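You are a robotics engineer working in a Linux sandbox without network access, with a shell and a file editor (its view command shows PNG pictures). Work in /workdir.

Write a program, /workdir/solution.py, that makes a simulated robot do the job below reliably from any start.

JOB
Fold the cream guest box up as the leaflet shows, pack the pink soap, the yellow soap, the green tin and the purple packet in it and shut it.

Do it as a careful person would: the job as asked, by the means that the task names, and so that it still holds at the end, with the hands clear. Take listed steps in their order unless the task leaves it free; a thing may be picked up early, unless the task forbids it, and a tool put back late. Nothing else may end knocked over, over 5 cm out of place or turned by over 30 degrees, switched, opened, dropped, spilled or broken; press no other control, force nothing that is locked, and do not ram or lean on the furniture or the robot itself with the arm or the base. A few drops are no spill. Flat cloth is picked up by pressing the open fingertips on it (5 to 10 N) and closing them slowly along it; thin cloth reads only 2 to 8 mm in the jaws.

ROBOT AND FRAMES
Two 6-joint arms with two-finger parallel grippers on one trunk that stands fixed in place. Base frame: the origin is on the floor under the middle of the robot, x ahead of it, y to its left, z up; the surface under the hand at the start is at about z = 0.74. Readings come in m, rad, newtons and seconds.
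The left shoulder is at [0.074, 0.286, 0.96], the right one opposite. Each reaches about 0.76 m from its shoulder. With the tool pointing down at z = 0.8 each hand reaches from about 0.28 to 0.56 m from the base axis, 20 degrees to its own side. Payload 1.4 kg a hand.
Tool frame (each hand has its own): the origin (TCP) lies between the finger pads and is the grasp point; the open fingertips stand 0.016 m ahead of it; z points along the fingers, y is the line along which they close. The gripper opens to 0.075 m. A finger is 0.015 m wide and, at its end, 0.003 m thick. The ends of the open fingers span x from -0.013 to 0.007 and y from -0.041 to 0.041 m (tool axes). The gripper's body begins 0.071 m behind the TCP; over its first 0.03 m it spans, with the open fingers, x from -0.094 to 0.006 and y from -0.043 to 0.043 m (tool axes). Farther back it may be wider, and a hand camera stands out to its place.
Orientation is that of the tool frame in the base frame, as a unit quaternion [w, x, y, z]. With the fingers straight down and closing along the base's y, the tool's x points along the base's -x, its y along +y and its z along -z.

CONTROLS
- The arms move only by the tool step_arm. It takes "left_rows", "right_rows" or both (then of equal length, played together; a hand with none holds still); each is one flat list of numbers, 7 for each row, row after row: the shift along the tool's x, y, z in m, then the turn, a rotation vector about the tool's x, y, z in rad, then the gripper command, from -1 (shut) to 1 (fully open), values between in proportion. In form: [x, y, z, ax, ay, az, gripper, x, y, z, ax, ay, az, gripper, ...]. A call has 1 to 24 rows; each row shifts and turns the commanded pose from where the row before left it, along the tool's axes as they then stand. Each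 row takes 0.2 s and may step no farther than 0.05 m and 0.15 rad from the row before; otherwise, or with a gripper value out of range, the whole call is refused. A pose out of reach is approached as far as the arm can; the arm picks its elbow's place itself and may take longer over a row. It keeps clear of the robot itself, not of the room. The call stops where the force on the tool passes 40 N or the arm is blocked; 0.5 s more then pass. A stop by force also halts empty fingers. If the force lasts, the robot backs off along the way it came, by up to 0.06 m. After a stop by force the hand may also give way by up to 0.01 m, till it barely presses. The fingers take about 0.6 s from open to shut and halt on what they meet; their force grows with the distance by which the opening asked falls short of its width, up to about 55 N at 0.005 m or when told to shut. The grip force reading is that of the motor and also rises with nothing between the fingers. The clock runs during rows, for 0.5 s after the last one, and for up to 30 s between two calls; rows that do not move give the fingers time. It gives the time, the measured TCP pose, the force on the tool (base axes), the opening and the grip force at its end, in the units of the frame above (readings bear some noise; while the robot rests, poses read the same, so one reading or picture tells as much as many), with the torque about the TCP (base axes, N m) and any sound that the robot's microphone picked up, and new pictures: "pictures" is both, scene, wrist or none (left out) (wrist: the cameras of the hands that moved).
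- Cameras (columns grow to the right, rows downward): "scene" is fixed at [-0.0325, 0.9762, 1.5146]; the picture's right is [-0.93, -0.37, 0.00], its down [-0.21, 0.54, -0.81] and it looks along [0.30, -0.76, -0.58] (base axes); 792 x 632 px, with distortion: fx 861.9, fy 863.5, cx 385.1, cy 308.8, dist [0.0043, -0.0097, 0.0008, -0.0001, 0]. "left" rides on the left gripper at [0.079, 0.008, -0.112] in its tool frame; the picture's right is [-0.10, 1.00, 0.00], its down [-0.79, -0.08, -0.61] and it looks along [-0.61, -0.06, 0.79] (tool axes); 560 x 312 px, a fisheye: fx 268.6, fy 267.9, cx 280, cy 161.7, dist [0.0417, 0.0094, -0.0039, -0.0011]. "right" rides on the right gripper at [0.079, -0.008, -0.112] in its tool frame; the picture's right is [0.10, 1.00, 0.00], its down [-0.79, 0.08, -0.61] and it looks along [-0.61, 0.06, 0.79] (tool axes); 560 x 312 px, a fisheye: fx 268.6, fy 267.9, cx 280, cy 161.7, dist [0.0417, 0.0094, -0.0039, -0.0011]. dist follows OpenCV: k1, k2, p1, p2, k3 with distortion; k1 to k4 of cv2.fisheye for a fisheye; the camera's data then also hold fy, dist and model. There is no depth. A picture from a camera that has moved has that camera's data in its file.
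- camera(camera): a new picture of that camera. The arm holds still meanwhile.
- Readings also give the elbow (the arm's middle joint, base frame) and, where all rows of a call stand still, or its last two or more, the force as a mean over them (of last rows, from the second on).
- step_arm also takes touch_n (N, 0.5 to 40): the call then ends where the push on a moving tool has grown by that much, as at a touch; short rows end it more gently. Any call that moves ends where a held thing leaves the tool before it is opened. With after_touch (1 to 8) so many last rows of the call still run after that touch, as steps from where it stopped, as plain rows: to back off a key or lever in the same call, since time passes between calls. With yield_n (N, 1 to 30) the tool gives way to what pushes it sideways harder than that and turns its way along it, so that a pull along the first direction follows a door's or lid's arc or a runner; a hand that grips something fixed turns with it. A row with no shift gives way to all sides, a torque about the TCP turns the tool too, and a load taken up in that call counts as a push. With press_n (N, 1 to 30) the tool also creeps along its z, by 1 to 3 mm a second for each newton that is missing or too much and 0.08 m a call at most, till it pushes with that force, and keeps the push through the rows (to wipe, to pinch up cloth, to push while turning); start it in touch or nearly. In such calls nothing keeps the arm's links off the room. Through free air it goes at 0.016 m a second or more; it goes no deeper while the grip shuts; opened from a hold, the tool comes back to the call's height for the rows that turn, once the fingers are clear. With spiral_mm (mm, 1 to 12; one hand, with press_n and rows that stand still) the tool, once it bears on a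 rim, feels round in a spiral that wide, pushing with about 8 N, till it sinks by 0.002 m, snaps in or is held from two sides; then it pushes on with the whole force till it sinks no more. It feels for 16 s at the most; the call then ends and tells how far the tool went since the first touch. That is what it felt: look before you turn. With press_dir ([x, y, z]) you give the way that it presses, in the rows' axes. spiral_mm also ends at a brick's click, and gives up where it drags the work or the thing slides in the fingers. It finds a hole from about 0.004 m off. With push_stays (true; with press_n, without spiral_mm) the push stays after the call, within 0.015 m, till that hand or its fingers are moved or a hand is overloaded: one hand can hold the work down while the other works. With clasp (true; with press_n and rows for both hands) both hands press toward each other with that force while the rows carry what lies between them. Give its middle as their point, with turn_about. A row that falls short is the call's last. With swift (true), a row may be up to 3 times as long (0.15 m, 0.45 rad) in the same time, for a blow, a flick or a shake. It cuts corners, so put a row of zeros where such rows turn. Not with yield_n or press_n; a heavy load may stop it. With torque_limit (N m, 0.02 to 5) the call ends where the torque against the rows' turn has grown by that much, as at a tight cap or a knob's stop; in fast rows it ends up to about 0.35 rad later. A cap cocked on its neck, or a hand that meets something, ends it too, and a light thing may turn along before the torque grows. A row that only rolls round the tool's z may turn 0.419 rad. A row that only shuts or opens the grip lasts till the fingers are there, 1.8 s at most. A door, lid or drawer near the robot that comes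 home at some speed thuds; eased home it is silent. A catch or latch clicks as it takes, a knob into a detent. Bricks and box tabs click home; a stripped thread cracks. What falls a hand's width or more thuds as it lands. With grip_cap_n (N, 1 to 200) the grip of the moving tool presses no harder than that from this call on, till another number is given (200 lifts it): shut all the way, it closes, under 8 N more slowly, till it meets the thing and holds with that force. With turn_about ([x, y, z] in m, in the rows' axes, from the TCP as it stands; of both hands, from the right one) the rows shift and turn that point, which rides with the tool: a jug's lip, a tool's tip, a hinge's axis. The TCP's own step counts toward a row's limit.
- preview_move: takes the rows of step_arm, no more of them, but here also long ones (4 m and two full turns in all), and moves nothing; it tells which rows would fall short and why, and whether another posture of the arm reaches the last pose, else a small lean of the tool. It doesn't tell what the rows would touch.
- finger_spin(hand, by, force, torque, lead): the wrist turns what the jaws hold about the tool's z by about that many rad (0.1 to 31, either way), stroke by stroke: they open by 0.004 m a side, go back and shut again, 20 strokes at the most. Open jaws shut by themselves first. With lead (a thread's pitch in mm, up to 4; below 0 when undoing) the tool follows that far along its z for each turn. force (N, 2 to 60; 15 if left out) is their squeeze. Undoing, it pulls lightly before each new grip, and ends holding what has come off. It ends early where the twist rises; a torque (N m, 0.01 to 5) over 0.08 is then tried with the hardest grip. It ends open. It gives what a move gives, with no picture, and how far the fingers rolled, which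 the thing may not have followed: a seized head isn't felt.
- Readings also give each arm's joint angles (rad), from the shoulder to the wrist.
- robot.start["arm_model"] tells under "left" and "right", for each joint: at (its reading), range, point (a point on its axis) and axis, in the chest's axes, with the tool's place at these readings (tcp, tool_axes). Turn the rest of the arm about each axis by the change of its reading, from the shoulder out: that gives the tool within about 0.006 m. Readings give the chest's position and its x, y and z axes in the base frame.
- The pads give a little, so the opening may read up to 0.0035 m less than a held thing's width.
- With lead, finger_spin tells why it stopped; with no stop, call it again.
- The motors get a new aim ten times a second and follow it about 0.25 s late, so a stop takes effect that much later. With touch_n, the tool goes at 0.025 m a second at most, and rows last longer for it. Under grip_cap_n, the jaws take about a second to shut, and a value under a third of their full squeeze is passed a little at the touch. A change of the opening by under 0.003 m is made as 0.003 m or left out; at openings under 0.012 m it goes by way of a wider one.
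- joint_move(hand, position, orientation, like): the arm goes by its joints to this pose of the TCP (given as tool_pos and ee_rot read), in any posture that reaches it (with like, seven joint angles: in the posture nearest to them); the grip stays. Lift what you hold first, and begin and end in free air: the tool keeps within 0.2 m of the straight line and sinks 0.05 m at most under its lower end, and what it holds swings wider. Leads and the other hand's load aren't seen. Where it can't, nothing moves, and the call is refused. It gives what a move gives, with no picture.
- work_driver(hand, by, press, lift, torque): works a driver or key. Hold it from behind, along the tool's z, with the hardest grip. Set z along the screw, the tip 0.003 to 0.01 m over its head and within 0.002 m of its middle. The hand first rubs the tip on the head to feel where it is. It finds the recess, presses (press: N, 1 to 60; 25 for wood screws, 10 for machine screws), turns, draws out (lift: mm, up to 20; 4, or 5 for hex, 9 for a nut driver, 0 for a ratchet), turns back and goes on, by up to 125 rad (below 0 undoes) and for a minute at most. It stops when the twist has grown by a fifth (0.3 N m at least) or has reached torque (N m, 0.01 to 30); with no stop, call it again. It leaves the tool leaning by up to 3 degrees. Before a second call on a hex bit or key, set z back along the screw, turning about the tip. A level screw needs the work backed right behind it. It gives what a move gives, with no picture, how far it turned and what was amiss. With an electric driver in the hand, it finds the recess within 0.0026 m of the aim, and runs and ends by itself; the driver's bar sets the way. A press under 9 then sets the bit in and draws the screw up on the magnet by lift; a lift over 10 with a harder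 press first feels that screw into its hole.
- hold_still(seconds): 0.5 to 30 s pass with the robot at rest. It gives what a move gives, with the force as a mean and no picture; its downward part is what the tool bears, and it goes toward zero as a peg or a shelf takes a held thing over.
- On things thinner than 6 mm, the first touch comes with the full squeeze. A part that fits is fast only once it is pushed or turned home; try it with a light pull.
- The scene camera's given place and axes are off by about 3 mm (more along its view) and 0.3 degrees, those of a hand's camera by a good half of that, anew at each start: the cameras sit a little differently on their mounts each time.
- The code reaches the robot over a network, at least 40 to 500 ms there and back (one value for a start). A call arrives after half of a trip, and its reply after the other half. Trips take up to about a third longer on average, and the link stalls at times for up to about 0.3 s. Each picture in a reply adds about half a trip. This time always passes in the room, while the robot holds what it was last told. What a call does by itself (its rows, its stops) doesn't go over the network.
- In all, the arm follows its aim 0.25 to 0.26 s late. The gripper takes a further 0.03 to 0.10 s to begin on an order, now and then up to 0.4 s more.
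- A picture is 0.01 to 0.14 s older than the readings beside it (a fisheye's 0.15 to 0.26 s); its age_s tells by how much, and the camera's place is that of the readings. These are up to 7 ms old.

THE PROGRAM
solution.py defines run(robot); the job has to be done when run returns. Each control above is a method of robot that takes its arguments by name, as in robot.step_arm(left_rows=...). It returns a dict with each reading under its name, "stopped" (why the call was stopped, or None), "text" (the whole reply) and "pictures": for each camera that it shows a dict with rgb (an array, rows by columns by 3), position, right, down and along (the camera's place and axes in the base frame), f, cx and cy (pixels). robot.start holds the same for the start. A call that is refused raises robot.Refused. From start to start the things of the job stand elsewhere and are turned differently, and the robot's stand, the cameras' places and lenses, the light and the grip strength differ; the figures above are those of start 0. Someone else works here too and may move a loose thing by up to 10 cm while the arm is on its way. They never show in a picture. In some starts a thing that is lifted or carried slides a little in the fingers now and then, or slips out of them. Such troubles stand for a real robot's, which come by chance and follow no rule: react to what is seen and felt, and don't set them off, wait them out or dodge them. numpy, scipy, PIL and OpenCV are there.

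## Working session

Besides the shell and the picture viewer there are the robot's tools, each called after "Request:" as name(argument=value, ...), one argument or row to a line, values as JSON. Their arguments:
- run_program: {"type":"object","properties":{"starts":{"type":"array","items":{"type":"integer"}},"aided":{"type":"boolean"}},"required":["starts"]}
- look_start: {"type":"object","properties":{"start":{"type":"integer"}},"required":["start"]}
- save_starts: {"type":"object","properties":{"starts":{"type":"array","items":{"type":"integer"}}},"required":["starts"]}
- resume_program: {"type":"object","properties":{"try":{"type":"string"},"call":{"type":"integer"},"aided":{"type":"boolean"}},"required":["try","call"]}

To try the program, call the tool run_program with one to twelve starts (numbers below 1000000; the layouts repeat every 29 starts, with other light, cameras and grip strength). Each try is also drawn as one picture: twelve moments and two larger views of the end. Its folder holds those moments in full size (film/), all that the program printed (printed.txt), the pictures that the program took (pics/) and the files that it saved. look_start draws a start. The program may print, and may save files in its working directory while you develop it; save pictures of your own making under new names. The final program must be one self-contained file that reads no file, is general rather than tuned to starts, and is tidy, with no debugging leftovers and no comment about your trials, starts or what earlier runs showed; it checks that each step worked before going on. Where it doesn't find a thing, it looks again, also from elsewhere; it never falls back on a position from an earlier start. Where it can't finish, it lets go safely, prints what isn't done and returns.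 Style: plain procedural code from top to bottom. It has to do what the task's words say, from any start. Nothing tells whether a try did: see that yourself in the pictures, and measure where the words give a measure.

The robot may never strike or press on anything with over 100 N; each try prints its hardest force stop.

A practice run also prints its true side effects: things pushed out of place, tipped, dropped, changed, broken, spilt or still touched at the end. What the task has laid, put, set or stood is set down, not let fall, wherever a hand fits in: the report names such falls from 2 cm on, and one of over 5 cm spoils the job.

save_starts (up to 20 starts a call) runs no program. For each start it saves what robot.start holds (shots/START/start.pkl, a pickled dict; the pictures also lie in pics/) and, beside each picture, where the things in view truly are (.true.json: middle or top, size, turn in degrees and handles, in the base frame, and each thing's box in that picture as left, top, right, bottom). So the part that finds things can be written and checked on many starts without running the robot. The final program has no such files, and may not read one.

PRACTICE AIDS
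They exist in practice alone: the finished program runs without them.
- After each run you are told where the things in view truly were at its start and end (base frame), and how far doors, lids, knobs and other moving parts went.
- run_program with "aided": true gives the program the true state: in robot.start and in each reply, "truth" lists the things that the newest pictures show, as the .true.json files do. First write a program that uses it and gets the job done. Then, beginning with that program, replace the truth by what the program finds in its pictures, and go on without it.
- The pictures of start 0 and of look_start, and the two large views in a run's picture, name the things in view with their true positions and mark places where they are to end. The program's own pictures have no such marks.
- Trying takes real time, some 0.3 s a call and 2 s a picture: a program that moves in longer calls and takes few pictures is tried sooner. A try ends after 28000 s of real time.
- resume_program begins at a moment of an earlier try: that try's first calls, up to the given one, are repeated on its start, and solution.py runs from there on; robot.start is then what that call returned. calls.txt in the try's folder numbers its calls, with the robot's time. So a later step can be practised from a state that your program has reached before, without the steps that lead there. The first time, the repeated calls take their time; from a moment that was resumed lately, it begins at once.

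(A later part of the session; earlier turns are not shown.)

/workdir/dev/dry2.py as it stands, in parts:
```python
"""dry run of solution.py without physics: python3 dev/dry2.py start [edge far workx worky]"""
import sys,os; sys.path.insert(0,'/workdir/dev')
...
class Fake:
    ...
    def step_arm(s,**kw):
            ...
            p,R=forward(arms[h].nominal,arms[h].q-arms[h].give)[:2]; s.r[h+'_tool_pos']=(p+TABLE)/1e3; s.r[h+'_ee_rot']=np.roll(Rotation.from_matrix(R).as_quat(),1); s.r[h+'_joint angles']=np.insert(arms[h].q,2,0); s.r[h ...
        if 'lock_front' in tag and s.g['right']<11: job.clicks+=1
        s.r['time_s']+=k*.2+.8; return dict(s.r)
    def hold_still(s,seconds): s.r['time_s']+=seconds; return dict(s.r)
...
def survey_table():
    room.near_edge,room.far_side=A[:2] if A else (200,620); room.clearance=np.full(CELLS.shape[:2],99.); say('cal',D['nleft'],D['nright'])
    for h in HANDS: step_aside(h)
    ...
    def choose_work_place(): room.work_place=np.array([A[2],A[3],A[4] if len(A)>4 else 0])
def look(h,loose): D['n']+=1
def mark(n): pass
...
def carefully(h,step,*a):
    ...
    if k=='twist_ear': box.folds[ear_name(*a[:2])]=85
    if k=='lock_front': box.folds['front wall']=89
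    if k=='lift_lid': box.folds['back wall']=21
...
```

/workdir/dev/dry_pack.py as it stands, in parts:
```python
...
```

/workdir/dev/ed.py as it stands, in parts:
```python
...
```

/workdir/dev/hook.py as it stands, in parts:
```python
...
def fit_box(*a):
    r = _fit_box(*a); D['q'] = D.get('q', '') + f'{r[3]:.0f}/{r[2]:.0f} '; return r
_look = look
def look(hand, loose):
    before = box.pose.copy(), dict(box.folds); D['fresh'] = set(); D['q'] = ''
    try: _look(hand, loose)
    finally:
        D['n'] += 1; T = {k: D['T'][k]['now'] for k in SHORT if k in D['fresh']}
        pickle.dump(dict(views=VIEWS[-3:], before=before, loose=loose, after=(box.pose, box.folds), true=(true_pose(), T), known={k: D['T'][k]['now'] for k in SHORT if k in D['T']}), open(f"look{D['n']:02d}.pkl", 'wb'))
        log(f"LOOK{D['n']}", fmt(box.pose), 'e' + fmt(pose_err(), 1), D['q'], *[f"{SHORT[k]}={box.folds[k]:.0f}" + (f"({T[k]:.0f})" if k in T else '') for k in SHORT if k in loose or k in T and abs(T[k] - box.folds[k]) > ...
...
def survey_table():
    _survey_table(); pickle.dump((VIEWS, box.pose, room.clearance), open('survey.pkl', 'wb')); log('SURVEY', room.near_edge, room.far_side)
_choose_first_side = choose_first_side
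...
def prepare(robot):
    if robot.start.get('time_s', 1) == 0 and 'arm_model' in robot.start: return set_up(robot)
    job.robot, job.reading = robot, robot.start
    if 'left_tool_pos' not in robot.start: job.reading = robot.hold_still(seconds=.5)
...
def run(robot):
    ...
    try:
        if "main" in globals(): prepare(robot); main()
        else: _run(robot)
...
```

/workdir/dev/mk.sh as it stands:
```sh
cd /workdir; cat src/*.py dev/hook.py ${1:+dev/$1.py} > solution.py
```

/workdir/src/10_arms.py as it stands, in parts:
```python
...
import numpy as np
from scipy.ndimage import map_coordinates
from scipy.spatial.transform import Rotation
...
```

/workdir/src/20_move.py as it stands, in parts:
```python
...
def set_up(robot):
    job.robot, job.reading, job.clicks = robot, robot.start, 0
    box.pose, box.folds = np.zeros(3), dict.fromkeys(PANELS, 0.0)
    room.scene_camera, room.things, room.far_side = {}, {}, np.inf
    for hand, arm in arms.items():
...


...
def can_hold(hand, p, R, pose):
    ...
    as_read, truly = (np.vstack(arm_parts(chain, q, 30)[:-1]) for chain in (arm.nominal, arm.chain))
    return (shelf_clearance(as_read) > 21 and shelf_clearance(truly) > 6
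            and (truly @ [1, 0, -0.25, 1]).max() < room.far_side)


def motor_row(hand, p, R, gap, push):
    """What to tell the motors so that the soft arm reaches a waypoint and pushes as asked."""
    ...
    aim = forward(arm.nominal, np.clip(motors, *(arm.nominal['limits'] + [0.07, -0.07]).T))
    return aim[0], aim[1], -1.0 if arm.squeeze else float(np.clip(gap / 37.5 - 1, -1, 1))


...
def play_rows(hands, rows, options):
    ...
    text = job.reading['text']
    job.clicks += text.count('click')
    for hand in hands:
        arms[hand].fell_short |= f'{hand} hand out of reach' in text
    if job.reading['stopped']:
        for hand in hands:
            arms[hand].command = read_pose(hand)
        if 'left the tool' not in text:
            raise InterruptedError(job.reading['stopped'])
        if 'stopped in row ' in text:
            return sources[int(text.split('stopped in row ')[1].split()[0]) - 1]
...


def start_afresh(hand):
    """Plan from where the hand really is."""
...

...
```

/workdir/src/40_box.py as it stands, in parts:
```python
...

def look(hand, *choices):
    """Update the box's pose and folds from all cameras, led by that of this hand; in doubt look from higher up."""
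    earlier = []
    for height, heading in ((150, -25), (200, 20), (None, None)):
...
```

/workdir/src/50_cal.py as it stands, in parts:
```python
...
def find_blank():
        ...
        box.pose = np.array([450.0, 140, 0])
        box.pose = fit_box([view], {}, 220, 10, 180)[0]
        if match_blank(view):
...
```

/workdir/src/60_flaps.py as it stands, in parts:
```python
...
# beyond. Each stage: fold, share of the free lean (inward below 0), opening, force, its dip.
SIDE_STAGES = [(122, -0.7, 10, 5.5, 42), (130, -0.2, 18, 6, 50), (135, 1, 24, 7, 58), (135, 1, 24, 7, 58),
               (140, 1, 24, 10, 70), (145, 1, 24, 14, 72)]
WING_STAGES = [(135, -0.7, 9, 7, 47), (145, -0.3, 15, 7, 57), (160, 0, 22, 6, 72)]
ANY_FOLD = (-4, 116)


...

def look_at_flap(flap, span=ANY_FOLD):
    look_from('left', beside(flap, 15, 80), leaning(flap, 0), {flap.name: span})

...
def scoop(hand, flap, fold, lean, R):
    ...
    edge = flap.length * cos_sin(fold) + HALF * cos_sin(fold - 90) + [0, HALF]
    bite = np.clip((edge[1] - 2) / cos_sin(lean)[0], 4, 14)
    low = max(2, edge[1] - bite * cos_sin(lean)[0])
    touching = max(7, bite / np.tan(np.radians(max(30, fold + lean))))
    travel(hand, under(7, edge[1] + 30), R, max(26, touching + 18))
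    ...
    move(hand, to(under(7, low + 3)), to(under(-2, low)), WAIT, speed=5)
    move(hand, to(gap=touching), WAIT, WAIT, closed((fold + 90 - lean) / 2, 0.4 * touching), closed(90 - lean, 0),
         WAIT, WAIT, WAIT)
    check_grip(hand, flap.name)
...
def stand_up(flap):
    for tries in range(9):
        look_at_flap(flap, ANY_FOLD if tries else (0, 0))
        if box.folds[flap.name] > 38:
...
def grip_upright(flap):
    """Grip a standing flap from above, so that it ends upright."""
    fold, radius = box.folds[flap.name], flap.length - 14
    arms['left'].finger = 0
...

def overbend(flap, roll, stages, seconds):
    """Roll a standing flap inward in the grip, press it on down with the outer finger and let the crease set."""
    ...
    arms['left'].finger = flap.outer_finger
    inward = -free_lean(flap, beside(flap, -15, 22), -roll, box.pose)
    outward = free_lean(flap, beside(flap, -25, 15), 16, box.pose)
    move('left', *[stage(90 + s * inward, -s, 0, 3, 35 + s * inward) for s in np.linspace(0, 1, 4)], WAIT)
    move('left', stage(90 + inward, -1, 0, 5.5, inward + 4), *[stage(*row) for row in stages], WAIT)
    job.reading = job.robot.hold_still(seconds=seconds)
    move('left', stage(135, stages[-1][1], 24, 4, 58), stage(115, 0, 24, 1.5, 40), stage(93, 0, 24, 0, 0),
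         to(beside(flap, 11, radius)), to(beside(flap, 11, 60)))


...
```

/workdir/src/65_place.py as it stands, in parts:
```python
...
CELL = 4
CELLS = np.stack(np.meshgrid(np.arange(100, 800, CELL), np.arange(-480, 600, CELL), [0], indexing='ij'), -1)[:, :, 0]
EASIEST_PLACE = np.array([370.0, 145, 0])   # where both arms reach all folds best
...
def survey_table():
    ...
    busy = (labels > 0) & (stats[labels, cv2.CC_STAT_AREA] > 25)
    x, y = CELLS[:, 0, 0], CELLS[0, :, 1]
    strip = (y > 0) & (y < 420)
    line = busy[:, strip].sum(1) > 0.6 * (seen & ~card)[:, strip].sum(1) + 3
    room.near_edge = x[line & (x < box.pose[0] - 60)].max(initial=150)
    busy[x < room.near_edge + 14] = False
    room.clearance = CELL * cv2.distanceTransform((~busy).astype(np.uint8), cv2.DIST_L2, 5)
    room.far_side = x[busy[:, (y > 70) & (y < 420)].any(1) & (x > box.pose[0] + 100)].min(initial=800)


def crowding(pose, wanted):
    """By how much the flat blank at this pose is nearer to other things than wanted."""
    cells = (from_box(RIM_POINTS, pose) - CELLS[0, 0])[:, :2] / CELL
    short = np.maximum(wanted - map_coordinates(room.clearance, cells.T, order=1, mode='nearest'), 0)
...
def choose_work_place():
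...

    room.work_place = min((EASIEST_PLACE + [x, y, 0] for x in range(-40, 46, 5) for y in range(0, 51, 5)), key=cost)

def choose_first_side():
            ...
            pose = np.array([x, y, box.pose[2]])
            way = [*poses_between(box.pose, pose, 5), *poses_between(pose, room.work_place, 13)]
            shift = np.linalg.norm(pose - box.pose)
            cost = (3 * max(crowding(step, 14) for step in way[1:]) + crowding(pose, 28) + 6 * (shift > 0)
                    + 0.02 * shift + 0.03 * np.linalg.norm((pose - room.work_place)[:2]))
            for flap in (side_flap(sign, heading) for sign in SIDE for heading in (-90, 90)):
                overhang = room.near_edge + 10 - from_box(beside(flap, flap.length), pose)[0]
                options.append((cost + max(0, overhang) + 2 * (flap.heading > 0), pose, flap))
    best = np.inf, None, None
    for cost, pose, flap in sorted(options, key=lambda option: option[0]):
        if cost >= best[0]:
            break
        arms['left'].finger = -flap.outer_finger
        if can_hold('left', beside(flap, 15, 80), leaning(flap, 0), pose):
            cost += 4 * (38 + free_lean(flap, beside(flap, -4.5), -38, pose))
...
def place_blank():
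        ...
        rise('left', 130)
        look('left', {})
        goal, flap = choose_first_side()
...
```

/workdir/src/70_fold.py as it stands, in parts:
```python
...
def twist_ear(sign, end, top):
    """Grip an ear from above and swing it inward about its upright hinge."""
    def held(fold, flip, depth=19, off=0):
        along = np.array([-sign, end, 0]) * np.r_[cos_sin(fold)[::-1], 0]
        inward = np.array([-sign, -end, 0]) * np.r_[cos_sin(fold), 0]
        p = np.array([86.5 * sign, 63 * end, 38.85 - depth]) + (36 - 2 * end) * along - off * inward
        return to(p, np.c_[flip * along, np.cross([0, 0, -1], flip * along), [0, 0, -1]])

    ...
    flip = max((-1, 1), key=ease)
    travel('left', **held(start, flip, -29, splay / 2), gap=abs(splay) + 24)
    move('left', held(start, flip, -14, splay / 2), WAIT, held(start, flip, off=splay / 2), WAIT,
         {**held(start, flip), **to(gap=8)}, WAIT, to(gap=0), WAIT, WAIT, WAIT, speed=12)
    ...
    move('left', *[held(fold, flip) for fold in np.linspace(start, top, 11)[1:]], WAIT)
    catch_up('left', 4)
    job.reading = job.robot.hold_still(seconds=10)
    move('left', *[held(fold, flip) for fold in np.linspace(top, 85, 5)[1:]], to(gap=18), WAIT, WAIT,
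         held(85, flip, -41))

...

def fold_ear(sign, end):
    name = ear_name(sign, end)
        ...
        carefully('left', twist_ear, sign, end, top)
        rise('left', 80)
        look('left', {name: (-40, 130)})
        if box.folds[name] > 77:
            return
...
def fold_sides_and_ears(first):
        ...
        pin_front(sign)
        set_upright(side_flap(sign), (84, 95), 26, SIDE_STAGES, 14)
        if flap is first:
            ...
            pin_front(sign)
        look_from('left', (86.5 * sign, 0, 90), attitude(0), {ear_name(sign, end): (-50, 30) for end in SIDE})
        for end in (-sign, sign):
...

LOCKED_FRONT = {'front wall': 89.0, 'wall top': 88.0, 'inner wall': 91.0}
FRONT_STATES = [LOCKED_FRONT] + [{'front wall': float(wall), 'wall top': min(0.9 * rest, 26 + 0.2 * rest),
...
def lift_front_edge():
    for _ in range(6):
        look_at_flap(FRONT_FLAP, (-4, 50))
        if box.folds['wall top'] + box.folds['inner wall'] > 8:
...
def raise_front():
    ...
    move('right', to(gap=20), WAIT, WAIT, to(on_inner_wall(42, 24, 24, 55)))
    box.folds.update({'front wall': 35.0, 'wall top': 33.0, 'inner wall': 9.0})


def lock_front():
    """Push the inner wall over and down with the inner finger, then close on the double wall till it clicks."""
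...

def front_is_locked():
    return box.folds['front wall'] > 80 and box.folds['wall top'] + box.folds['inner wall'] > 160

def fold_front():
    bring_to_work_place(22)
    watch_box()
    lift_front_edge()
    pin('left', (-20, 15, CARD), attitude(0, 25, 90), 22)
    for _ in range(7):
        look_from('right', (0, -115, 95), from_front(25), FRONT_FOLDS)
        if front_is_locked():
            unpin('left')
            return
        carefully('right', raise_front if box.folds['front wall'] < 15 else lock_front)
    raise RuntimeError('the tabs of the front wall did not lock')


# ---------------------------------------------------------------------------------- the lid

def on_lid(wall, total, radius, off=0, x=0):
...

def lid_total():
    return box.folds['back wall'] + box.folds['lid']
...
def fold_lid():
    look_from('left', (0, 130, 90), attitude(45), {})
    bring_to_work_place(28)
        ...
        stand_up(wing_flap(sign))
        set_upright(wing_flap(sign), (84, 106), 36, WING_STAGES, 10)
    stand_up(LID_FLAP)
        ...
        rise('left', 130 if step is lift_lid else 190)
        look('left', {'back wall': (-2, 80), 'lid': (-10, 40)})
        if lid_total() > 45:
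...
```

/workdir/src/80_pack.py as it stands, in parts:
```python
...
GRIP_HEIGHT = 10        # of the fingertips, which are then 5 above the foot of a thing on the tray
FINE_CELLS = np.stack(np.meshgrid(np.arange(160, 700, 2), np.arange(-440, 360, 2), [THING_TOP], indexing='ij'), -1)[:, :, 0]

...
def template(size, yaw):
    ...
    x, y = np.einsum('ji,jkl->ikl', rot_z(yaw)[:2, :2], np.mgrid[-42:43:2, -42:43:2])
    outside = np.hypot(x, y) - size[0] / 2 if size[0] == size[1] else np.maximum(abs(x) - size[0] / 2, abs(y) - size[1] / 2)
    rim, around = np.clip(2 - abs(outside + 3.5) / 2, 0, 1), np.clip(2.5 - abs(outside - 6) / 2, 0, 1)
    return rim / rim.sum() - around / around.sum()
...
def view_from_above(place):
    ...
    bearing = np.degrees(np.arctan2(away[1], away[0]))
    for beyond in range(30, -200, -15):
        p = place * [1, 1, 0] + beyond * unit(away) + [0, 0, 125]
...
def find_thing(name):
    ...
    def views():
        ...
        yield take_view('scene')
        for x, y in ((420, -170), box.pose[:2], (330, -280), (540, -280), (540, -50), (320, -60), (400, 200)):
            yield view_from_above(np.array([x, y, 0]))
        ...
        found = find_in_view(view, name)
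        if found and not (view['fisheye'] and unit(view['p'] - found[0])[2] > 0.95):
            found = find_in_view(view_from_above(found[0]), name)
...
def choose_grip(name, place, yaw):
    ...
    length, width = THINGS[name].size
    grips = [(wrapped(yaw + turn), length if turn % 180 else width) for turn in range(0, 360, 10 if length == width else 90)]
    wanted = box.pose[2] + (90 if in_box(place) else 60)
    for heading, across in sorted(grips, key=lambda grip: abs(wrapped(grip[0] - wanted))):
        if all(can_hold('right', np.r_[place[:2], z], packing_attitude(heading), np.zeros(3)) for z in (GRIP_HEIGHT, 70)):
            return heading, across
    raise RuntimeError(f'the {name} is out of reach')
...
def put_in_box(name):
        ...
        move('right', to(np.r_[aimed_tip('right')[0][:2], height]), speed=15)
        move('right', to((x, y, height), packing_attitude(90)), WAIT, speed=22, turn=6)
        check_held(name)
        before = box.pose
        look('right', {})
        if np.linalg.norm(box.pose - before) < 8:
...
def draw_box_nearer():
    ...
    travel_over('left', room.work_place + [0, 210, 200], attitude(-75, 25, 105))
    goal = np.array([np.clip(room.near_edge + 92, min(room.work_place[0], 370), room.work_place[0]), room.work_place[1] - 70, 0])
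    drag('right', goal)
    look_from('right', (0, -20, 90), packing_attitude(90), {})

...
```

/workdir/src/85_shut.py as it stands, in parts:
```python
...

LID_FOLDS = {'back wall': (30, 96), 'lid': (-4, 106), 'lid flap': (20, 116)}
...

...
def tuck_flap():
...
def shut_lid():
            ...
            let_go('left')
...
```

```bash
cd /workdir
cat > /tmp/e.py <<'E'
exec(open('dev/ed.py').read())
f='src/20_move.py'
sub(f,("""    if job.reading['stopped']:
        for hand in hands:
            arms[hand].command = read_pose(hand)
        if 'left the tool' not in text:
            raise InterruptedError(job.reading['stopped'])
""","""    stop = job.reading['stopped']
    if stop:
        take_up_after_stop(hands, stop)
        if 'left the tool' not in text:
            raise InterruptedError(stop)
"""),
("def start_afresh(hand):",'''def take_up_after_stop(moving, stop):
    """A stop makes both hands slack: let the one that was holding the box down press again."""
    commands = {hand: arms[hand].command for hand in HANDS}
    for hand in HANDS:
        arms[hand].command = read_pose(hand)
    for hand in set(HANDS) - set(moving):
        if arms[hand].push.any() and hand + ' hand' not in stop:
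            play_rows([hand], [[(*commands[hand], grip_value(hand))]] * 2, {})
        else:
            start_afresh(hand)


def start_afresh(hand):'''),
("def motor_row(hand, p, R, gap, push):",'''def grip_value(hand):
    return -1.0 if arms[hand].squeeze else float(np.clip(arms[hand].gap / 37.5 - 1, -1, 1))


def motor_row(hand, p, R, gap, push):'''),
("-1.0 if arm.squeeze else float(np.clip(gap / 37.5 - 1, -1, 1))","grip_value(hand)"),
("room.scene_camera, room.things, room.far_side = {}, {}, np.inf","room.scene_camera, room.things, room.far_side = {}, {}, np.full(len(CELL_Y), CELL_X[-1])"),
("""    return (shelf_clearance(as_read) > 21 and shelf_clearance(truly) > 6
            and (truly @ [1, 0, -0.25, 1]).max() < room.far_side)""","""    return (shelf_clearance(as_read) > 22 and shelf_clearance(truly) > 6
            and (truly @ [1, 0, -0.25, 1] < np.interp(truly[:, 1], CELL_Y, room.far_side)).all())"""))

f='src/65_place.py'
sub(f,("CELLS = np.stack(np.meshgrid(np.arange(100, 800, CELL), np.arange(-480, 600, CELL), [0], indexing='ij'), -1)[:, :, 0]",
"CELL_X, CELL_Y = np.arange(100, 800, CELL), np.arange(-480, 600, CELL)\nCELLS = np.array([[(x, y, 0) for y in CELL_Y] for x in CELL_X])"),
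("""    x, y = CELLS[:, 0, 0], CELLS[0, :, 1]
    strip = (y > 0) & (y < 420)
""","""    strip = (CELL_Y > 0) & (CELL_Y < 420)
"""),
("x[line & (x < box.pose[0] - 60)]","CELL_X[line & (CELL_X < box.pose[0] - 60)]"),("busy[x < room","busy[CELL_X < room"),
("    room.far_side = x[busy[:, (y > 70) & (y < 420)].any(1) & (x > box.pose[0] + 100)].min(initial=800)",
"""    behind = busy & (CELLS[..., 0] > box.pose[0] + 100) & (CELLS[..., 1] > 60)
    room.far_side = minimum_filter1d(np.where(behind, CELLS[..., 0], CELL_X[-1]).min(0), 17)"""),
('''def crowding(pose, wanted):
    """By how much the flat blank at this pose is nearer to other things than wanted."""
    cells = (from_box(RIM_POINTS, pose) - CELLS[0, 0])[:, :2] / CELL''','''def crowding(pose, wanted, raised=0):
    """By how much the blank at this pose, but for a raised side, is nearer to other things than wanted."""
    cells = (from_box(RIM_POINTS[RIM_POINTS[:, 0] * raised < 114], pose) - CELLS[0, 0])[:, :2] / CELL'''),
("for x in range(-40, 46, 5)","for x in range(-20, 46, 5)"),
("""            way = [*poses_between(box.pose, pose, 5), *poses_between(pose, room.work_place, 13)]
            shift = np.linalg.norm(pose - box.pose)
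            cost = (3 * max(crowding(step, 14) for step in way[1:]) + crowding(pose, 28) + 6 * (shift > 0)
                    + 0.02 * shift + 0.03 * np.linalg.norm((pose - room.work_place)[:2]))
            for flap in (side_flap(sign, heading) for sign in SIDE for heading in (-90, 90)):
                overhang = room.near_edge + 10 - from_box(beside(flap, flap.length), pose)[0]
                options.append((cost + max(0, overhang) + 2 * (flap.heading > 0), pose, flap))
""","""            shift = np.linalg.norm(pose - box.pose)
            flat = [crowding(step, 14) for step in poses_between(box.pose, pose, 5)][1:]
            for sign in SIDE:
                raised = [crowding(step, 14, sign) for step in poses_between(pose, room.work_place, 13)]
                overhang = max(0, room.near_edge + 10 - from_box((126 * sign, 0, 0), pose)[0])
                cost = (3 * max(flat + raised) + crowding(pose, 28) + overhang + 6 * (shift > 0) + 0.02 * shift
                        + 0.03 * np.linalg.norm((pose - room.work_place)[:2]))
                options += [(cost + 2 * (heading > 0), pose, side_flap(sign, heading)) for heading in (-90, 90)]
"""),
("""        rise('left', 80)
        look('left', {SIDE[sign] + ' side': (22, 110)})""","""        rise('left', 95)
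        look('left', any_fold(SIDE[sign] + ' side', 22, 110))"""),
("look('left', {})","look('left')"))
sub('src/10_arms.py',("import map_coordinates","import map_coordinates, minimum_filter1d"))
sub('src/50_cal.py',("look('left', {})","look('left')"),("fit_box([view], {}, 220, 10, 180)[0]","fit_box([view], (), 220, 10, 180).pose"))

f='src/60_flaps.py'
sub(f,("""SIDE_STAGES = [(122, -0.7, 10, 5.5, 42), (130, -0.2, 18, 6, 50), (135, 1, 24, 7, 58), (135, 1, 24, 7, 58),
               (140, 1, 24, 10, 70), (145, 1, 24, 14, 72)]
WING_STAGES = [(135, -0.7, 9, 7, 47), (145, -0.3, 15, 7, 57), (160, 0, 22, 6, 72)]
""","""SIDE_STAGES = [(136, -1, 10, 8.5, 50), (137, -0.4, 18, 8.5, 54), (138, 1, 24, 9, 60), (138, 1, 24, 9, 60),
               (141, 1, 24, 11, 68), (145, 1, 24, 14, 72)]
WING_STAGES = [(145, -1, 10, 9, 55), (154, -0.4, 18, 8, 66), (158, 0, 22, 7, 72), (158, 0, 22, 7, 72)]
"""),
("""def look_at_flap(flap, span=ANY_FOLD):
    look_from('left', beside(flap, 15, 80), leaning(flap, 0), {flap.name: span})""","""def look_at_flap(flap, low, high):
    look_from('left', beside(flap, 15, 95), leaning(flap, 0), any_fold(flap.name, low, high))"""),
("ANY_FOLD = (-4, 116)\n",""),
("look_at_flap(flap, ANY_FOLD if tries else (0, 0))","look_at_flap(flap, 0, 80 if tries else 0)"),
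("cos_sin(lean)[0], 4, 14)","cos_sin(lean)[0], 4, 12)"),("touching = max(7, bite","touching = max(10, bite"),
("""    move(hand, to(gap=touching), WAIT, WAIT, closed((fold + 90 - lean) / 2, 0.4 * touching), closed(90 - lean, 0),
         WAIT, WAIT, WAIT)""","""    move(hand, to(gap=touching), WAIT, WAIT, closed((fold + 90 - lean) / 2, (touching + 3.3) / 2),
         closed(90 - lean, 3.3), WAIT, WAIT, to(gap=0), WAIT, WAIT)"""),
("fold, radius = box.folds[flap.name], flap.length - 14","fold, radius = box.folds[flap.name], flap.length - 13"),
("""    move('left', *[stage(90 + s * inward, -s, 0, 3, 35 + s * inward) for s in np.linspace(0, 1, 4)], WAIT)
    move('left', stage(90 + inward, -1, 0, 5.5, inward + 4), *[stage(*row) for row in stages], WAIT)
""","""    move('left', *[stage(90 + s * inward, -s, 0, 3, 35 + s * inward) for s in np.linspace(0, 1, 4)], WAIT)
    move('left', stage(90 + inward, -1, 0, 6.5, inward + 4), *[stage(*row) for row in stages[:-2]])
    if np.linalg.norm(measured_tip('left') - flap.hinge) < 0.45 * radius:
        raise InterruptedError(f'the finger slipped down the {flap.name}')
    move('left', *[stage(*row) for row in stages[-2:]], WAIT)
"""))
redef(f,'set_upright','''
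def set_upright(flap, span, stages, seconds):
    """Crease a standing flap till it stays upright by itself."""
    creased = 0
    for tries in range(7):
        look_at_flap(flap, 30, 120)
        fold = box.folds[flap.name]
        if span[0] - tries <= fold <= span[1] + tries:
            return
        if fold > span[1]:
            carefully('left', ease_back, flap)
        else:
            top, share, gap, force, dip = stages[-1]
            harder = (top + 3 * creased, share, gap, force * (1 + 0.12 * creased), dip)
            creased += carefully('left', overbend, flap, stages[:-1] + [harder], seconds)
    raise RuntimeError(f'the {flap.name} does not stay upright')
''')
sub(f,("def overbend(flap, roll, stages, seconds):","def overbend(flap, stages, seconds):"),("beside(flap, -15, 22), -roll,","beside(flap, -15, 22), -35,"))
sub('src/65_place.py',("beside(flap, 15, 80)","beside(flap, 15, 95)"))

f='src/70_fold.py'
sub(f,("""    def held(fold, flip, depth=19, off=0):
""","""    def held(fold, flip, above=0, off=0):
"""),
("63 * end, 38.85 - depth]) + (36 - 2 * end) * along","63 * end, 21.5 + 1.5 * flip + above]) + (39 + 3 * flip - 2 * end) * along"),
(" * along - off * inward\n        return to(p, "," * along\n        return to(p - off * inward, "),
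("held(start, flip, -29, splay / 2)","held(start, flip, 46, splay / 2)"),("held(start, flip, -14, splay / 2)","held(start, flip, 31, splay / 2)"),
("    catch_up('left', 4)\n",""),("held(85, flip, -41))","held(85, flip, 50))"),
("""        rise('left', 80)
        look('left', {name: (-40, 130)})
""","""        look_at_ears(sign, any_fold(name, -40, 130))
"""),
("def fold_ear(sign, end):","""def look_at_ears(sign, *choices):
    look_from('left', (50 * sign - 10, 0, 100), attitude(0), *choices)


def fold_ear(sign, end):"""),
("(84, 95), 26, SIDE_STAGES","(85, 95), SIDE_STAGES"),("(84, 106), 36, WING_STAGES","(88, 108), WING_STAGES"),
("look_from('left', (86.5 * sign, 0, 90), attitude(0), {ear_name(sign, end): (-50, 30) for end in SIDE})","look_at_ears(sign, *[any_fold(ear_name(sign, end), -50, 30) for end in SIDE])"),
("look_at_flap(FRONT_FLAP, (-4, 50))","look_at_flap(FRONT_FLAP, -4, 50)"),
("look_from('left', (0, 130, 90), attitude(45), {})","look_from('left', (0, 130, 90), attitude(45))"),
("look('left', {'back wall': (-2, 80), 'lid': (-10, 40)})","look('left', lid_states((0, 70), (-4, 32)))"),
("def lid_total():","""def lid_states(walls, lids):
    return [{'back wall': wall, 'lid': lid} for wall in np.arange(*walls, 5.0) for lid in np.arange(*lids, 1.5)]


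def lid_total():"""))
redef(f,'lock_front','''
def push_front_by_inner_wall(wall, top, inner):
    """Push the front wall upright with the back of the inner finger, so that the inner wall tips over the ears."""
    def pushing(folds, force, off=HALF):
        return to(on_inner_wall(*folds, 32, off) + [FRONT_X, 0, 0], push=np.r_[0, force * cos_sin(sum(folds))[::-1]])

    arms['right'].finger = -FRONT_FLAP.outer_finger
    travel('right', on_inner_wall(wall, top, inner, 55, 12) + [FRONT_X, 0, 0], from_front(32), 42)
    move('right', pushing((wall, top, inner), 0, off=12))
    move('right', pushing((wall, top, inner), 0), pushing((65, 52, 10), 1), pushing((77, 66, 13), 2.5),
         to((FRONT_X, -33, 44), from_front(30), 44, (0, -0.5, -5.5)), WAIT, speed=10)


def push_front_by_its_face(wall):
    """Where the inner wall points inward already, push the front wall upright with the outer finger."""
    def pushing(fold, force, off=HALF):
        y, z = [66.5, HALF] + 24 * cos_sin(fold) + off * cos_sin(fold - 90)
        return to((FRONT_X, -y, z), push=(0, force, 0))

    arms['right'].finger = FRONT_FLAP.outer_finger
    before = pushing(wall, 0, off=12)
    travel('right', before['p'] - 80 * from_front(42)[:, 2], from_front(42), 72)
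    move('right', before, pushing(wall, 0), pushing(70, 2), pushing(84, 4), WAIT, speed=12)
    move('right', to(gap=58), to(R=from_front(30), gap=44), WAIT, to(push=(0, 0, -5)), WAIT)
    arms['right'].finger = -FRONT_FLAP.outer_finger


def press_inner_wall_down():
    """Bear on the inner wall ever harder, till its crease gives and the finger drops to the base."""
    for height in range(37, -20, -7):
        goal = measured_tip('right')[2] - 5
        if goal < 14:
            return
        inside = np.sqrt(max(0, 32 ** 2 - (43 - goal) ** 2))
        try:
            move('right', to((FRONT_X, inside - 61, height), from_front(np.clip(1.3 * (goal - 22), 0, 30)),
                             inside + 12, (0, -2 - (43 - goal) / 12, -7)))
        except InterruptedError:
            break
    if measured_tip('right')[2] > 24:
        raise InterruptedError('the inner wall did not go down')


def lock_front():
    """Fold the inner wall down inside, close the fingers on the double wall and slide its tabs into the slots."""
    def astride(gap, height=12):
        return to((FRONT_X, gap / 2 - 68, height), from_front(0), gap, NO_PUSH)

    wall, top, inner = (box.folds[name] for name in LOCKED_FRONT)
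    if top + inner > 75:
        push_front_by_its_face(wall)
    else:
        push_front_by_inner_wall(wall, top, inner)
    press_inner_wall_down()
    arms['right'].finger = 0
    move('right', astride(30), WAIT)
    for gap in (22, 17, 13.5, 10, 7):
        move('right', astride(gap), WAIT, WAIT)
    if read_gap('right') > 14:
        raise InterruptedError('the double wall did not close')
    move('right', to(gap=0), WAIT, WAIT, to((FRONT_X, -64, 5), push=(0, 0, -20)), *[WAIT] * 8, grip_cap_n=10)
    move('right', to(push=(0, 0, -3)), to(gap=30, push=NO_PUSH), WAIT, WAIT, grip_cap_n=200)
    move('right', to((FRONT_X, -63, 85)), speed=20)
''')
redef(f,'front_is_locked','')
redef(f,'fold_front','''
def fold_front():
    bring_to_work_place(22)
    watch_box()
    lift_front_edge()
    pin('left', (-20, 15, CARD), attitude(0, 25, 90), 22)
    for _ in range(8):
        look_from('right', (-45, -126, 125), attitude(43, 30, 223), FRONT_STATES)
        if box.folds['front wall'] > 78:
            box.folds.update(LOCKED_FRONT)
            box.folds.update({f'{side} {part}': 89.0 for side in SIDE.values() for part in ('side', 'front ear')})
            unpin('left')
            return
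        carefully('right', raise_front if box.folds['front wall'] < 15 else lock_front)
    raise RuntimeError('the tabs of the front wall did not lock')
''')
sub(f,("LOCKED_FRONT = ","FRONT_X = -10       # where the right hand works on the front, between the tabs\nLOCKED_FRONT = "),
("    box.folds.update({'front wall': 35.0, 'wall top': 33.0, 'inner wall': 9.0})\n",""))
sub('src/20_move.py',("job.robot, job.reading, job.clicks = robot, robot.start, 0","job.robot, job.reading = robot, robot.start"),("    job.clicks += text.count('click')\n",""))

f='src/80_pack.py'
sub(f,("FINE_CELLS = np.stack(np.meshgrid(np.arange(160, 700, 2), np.arange(-440, 360, 2), [THING_TOP], indexing='ij'), -1)[:, :, 0]",
"FINE_CELLS = np.array([[(x, y, THING_TOP) for y in range(-440, 360, 2)] for x in range(160, 700, 2)])"),
("""    outside = np.hypot(x, y) - size[0] / 2 if size[0] == size[1] else np.maximum(abs(x) - size[0] / 2, abs(y) - size[1] / 2)
""","""    if size[0] == size[1]:
        outside = np.hypot(x, y) - size[0] / 2
    else:
        outside = np.maximum(abs(x) - size[0] / 2, abs(y) - size[1] / 2)
"""),
("for beyond in range(30, -200, -15):","for beyond in sorted(range(-200, 90, 15), key=abs):"),
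("((420, -170), box.pose[:2], (330, -280), (540, -280), (540, -50), (320, -60), (400, 200))","((270, -220), (420, -170), box.pose[:2], (540, -280), (540, -50), (260, -60), (400, 200))"),
("found[0])[2] > 0.95","found[0])[2] > 0.92"),
("""    grips = [(wrapped(yaw + turn), length if turn % 180 else width) for turn in range(0, 360, 10 if length == width else 90)]
""","""    turns = range(0, 360, 10 if length == width else 90)
    grips = [(wrapped(yaw + turn), length if turn % 180 else width) for turn in turns]
"""),
("""        if all(can_hold('right', np.r_[place[:2], z], packing_attitude(heading), np.zeros(3)) for z in (GRIP_HEIGHT, 70)):
""","""        R = packing_attitude(heading)
        if all(can_hold('right', np.r_[place[:2], z], R, np.zeros(3)) for z in (GRIP_HEIGHT, 70)):
"""),
("look('right', {})","look('right')"),("packing_attitude(90), {})","packing_attitude(90))"),
("""    goal = np.array([np.clip(room.near_edge + 92, min(room.work_place[0], 370), room.work_place[0]), room.work_place[1] - 70, 0])
    drag('right', goal)
""","""    x, y, _ = room.work_place
    drag('right', np.array([np.clip(room.near_edge + 92, min(x, 370), x), y - 70, 0]))
"""))
f='src/85_shut.py'
sub(f,("LID_FOLDS = {'back wall': (30, 96), 'lid': (-4, 106), 'lid flap': (20, 116)}\n",""),
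("look('right', {'back wall': (70, 96), 'lid': (40, 90), 'lid flap': (20, 90)})","look('right', lid_states((74, 95), (45, 90)), any_fold('lid flap', 20, 100))"),
("attitude(0, 20, 90), LID_FOLDS)","attitude(0, 20, 90), lid_states((38, 90), (5, 102)))"))
sub('dev/hook.py',("D['q'] = D.get('q', '') + f'{r[3]:.0f}/{r[2]:.0f} '","D['q'] = D.get('q', '') + f'{r.found:.0f}/{r.share:.2f}/{min(r.lead, 99):.0f} '"),
("def look(hand, loose):\n","def look(hand, *choices):\n    loose = [k for s in choices for k in s[0]]\n"),("_look(hand, loose)","_look(hand, *choices)"),("loose=loose","loose=choices"),
("log('SURVEY', room.near_edge, room.far_side)","log('SURVEY', room.near_edge, room.far_side.min())"))
sub('dev/dry2.py',("        if 'lock_front' in tag and s.g['right']<11: job.clicks+=1\n",""),
("room.near_edge,room.far_side=A[:2] if A else (200,620);","room.near_edge,fs=A[:2] if A else (200,620); room.far_side=np.where(CELL_Y>30,fs+.14*np.maximum(CELL_Y-110,0),796);"),
("def look(h,loose):","def look(h,*loose):"),("if k=='lock_front': box.folds['front wall']=89","if k=='raise_front': box.folds.update(zip(LOCKED_FRONT,(35,36,5)))\n    if k=='lock_front': box.folds.update(zip(LOCKED_FRONT,(50,45,60)) if box.folds['front wall']<45 else LOCKED_FRONT)"))
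E
python3 /tmp/e.py; export OMP_NUM_THREADS=1 OPENBLAS_NUM_THREADS=1; sh dev/mk.sh; python3 dev/dry2.py 0 & python3 dev/dry2.py 17 150 468 350 195 > /tmp/b; wait; cat /tmp/b
```

```text
cal 3 4
35 PLAN 377,99,-10 -> 405,130,-10 left side -90 work 370,145,0
53 PLAN 405,130,-10 -> 405,130,-10 left side -90 work 370,145,0
967 PRINT the box is folded, packed and shut
cal 7 10 looks 49 LS:27.0/36 LS:9.375/10 RS:9.0/36 RS:8.75/10 lw:18.0/36 rw:18.0/36
cal 4 4
41 PLAN 329,206,-15 -> 405,206,-15 left side -90 work 350,195,0
59 PLAN 405,206,-15 -> 405,206,-15 left side -90 work 350,195,0
960 PRINT the box is folded, packed and shut
cal 6 8 looks 49 LS:24.75/36 LS:0/10 RS:0/36 RS:0/10 RS:9.0/16 lw:6.75/36 lw:5.625/10 rw:2.25/36 rw:2.5/10
```

```bash
cd /workdir; export OMP_NUM_THREADS=1 OPENBLAS_NUM_THREADS=1; cat > /tmp/t.py <<'E'
exec(open('/workdir/dev/load.py').read())
v=pickle.load(open('runs/062_start46/look21.pkl','rb'))['views'][1]
def ray(u,w): p=np.array([(u-76)*792/548,w*632/437]); return v['R']@np.r_[(p-v['centre'])/v['focal'],1]
def floor(u,w): r=ray(u,w); return v['p']-r*v['p'][2]/r[2]
a,b=floor(192,344),floor(301,225); print(a,b); t=unit(a-b)
for f,top in((a,(78,197)),(b,(234,110))):
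    r=ray(*top); P=v['p']+r*((f-v['p'])@t)/(r@t); print(P,(P-f)[0]/P[2])
E
python3 /tmp/t.py
cat > /tmp/e.py <<'E'
exec(open('dev/ed.py').read())
sub('dev/hook.py',("""if "main" in globals(): prepare""","""if "main" in globals() and robot.start.get('time_s', 1) != 0: prepare"""))
E
python3 /tmp/e.py; cat > dev/x3.py <<'E'


def main():
    restore('062_start29', 'pack_things')
    room.far_side = np.full(len(CELL_Y), 700); box.folds.update(LOCKED_FRONT)
    box.folds.update({f'{side} {part}': 89.0 for side in SIDE.values() for part in ('side', 'front ear', 'back ear')})
    box.folds['left lid wing'] = 79
    pack_things(); shut_lid(); print('done'); clear_hands()
E
```

```text
[541.5 494.7   0. ] [481.3  79.2   0. ]
[725.9 468.  261.1] 0.7065271435441186
[633.   57.2 260. ] 0.5836535169830127
```

```bash
cd /workdir; sed -i 's/\[1, 0, -0.25, 1\]/[1, 0, -0.5, 1]/' src/20_move.py; export OMP_NUM_THREADS=1 OPENBLAS_NUM_THREADS=1; sh dev/mk.sh; python3 dev/dry2.py 17 150 476 350 195 | tail -n 3; sh dev/mk.sh x3
```

```text
59 PLAN 420,206,-15 -> 420,206,-15 left side -90 work 350,195,0
967 PRINT the box is folded, packed and shut
cal 8 9 looks 49 LS:29.25/36 LS:0/10 RS:2.25/36 RS:5.0/10 lw:6.75/36 lw:5.625/10 rw:18.0/36
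```

Request:
resume_program(
  try="062_start29",
  call=526,
  aided=true,
)

```text
start 29: the program ran to its end; ended at 1342 s after 221 calls; force stops 0; side effects: none; picture: runs/063_start29/film.png
truly, at the start (base frame, m): cream guest box middle [0.377, 0.099, 0.741], turned -10.0 degrees; pink soap middle [0.31, -0.202, 0.756], turned -114.0 degrees; cream guest box inside top [0.377, 0.101, 0.743], turned -10.0 degrees; yellow soap middle [0.277, -0.279, 0.756], turned -114.0 degrees; green tin middle [0.38, -0.232, 0.755], turned -114.0 degrees; purple packet middle [0.346, -0.309, 0.756], turned -114.0 degrees; cream guest box left front ear middle [0.257, 0.032, 0.741], turned to -0.0 degrees (shut 90.0, open 0.0); cream guest box wall top middle [0.358, -0.008, 0.741], turned to -0.0 degrees (shut 90.0, open 0.0); cream guest box inner wall middle [0.354, -0.03, 0.741], turned to 0.0 degrees (shut 90.0, open 0.0); cream guest box front wall middle [0.362, 0.014, 0.741], turned to -0.0 degrees (shut 90.0, open 0.0); cherry wood tray middle [0.328, -0.256, 0.746], turned -114.0 degrees; cream guest box left side middle [0.272, 0.118, 0.741], turned to 0.0 degrees (shut 90.0, open 0.0); cream guest box right front ear middle [0.466, -0.005, 0.741], turned to -0.0 degrees (shut 90.0, open 0.0); cream guest box left back ear middle [0.287, 0.202, 0.741], turned to 0.0 degrees (shut 90.0, open 0.0); cream guest box back wall middle [0.392, 0.184, 0.741], turned to -0.0 degrees (shut 90.0, open 0.0); cream guest box right side middle [0.481, 0.081, 0.741], turned to 0.0 degrees (shut 90.0, open 0.0)
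truly, at the end (base frame, m): cream guest box middle [0.343, -0.048, 0.741], turned -7.0 degrees; pink soap middle [0.301, -0.004, 0.754], turned -82.0 degrees; cream guest box inside top [0.343, -0.046, 0.743], turned -7.0 degrees; yellow soap middle [0.313, -0.062, 0.754], turned -90.0 degrees; green tin middle [0.364, -0.006, 0.753], turned -80.0 degrees; purple packet middle [0.384, -0.066, 0.754], turned -97.0 degrees; cherry wood tray middle [0.328, -0.256, 0.746], turned -114.0 degrees; cream guest box wall top middle [0.335, -0.111, 0.781], turned to 89.6 degrees (shut 90.0, open 0.0); cream guest box front wall middle [0.335, -0.114, 0.761], turned to 89.2 degrees (shut 90.0, open 0.0); cream guest box inner wall middle [0.336, -0.107, 0.761], turned to 89.4 degrees (shut 90.0, open 0.0); cream guest box left side middle [0.257, -0.037, 0.761], turned to 88.9 degrees (shut 90.0, open 0.0); cream guest box right side middle [0.429, -0.058, 0.761], turned to 88.8 degrees (shut 90.0, open 0.0); cream guest box lid flap middle [0.355, 0.052, 0.883], turned to 75.5 degrees (shut 90.0, open 0.0); cream guest box left back ear middle [0.287, 0.024, 0.761], turned to 87.5 degrees (shut 90.0, open 0.0); cream guest box right back ear middle [0.415, 0.003, 0.761], turned to 100.7 degrees (shut 90.0, open 0.0); cream guest box right lid wing middle [0.433, 0.037, 0.821], turned to 103.1 degrees (shut 90.0, open 0.0)
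truly, parts that move: cream guest box left front ear turns from 90 (shut) to 0 (open) degrees: -0 at the start, -6.7 to 145.9 on the way, 89.5 at the end; cream guest box wall top turns from 90 (shut) to 0 (open) degrees: -0 at the start, -0.2 to 96.1 on the way, 89.6 at the end; cream guest box inner wall turns from 90 (shut) to 0 (open) degrees: 0 at the start, -3.3 to 108.6 on the way, 89.4 at the end; cream guest box front wall turns from 90 (shut) to 0 (open) degrees: -0 at the start, -10 to 90.7 on the way, 89.2 at the end; cream guest box left side turns from 90 (shut) to 0 (open) degrees: 0 at the start, 0 to 139.3 on the way, 88.9 at the end; cream guest box right front ear turns from 90 (shut) to 0 (open) degrees: -0 at the start, -16.7 to 137.7 on the way, 89.5 at the end; cream guest box left back ear turns from 90 (shut) to 0 (open) degrees: 0 at the start, -6.9 to 147 on the way, 87.5 at the end; cream guest box back wall turns from 90 (shut) to 0 (open) degrees: -0 at the start, -0.5 to 90.8 on the way, 21.4 at the end
```

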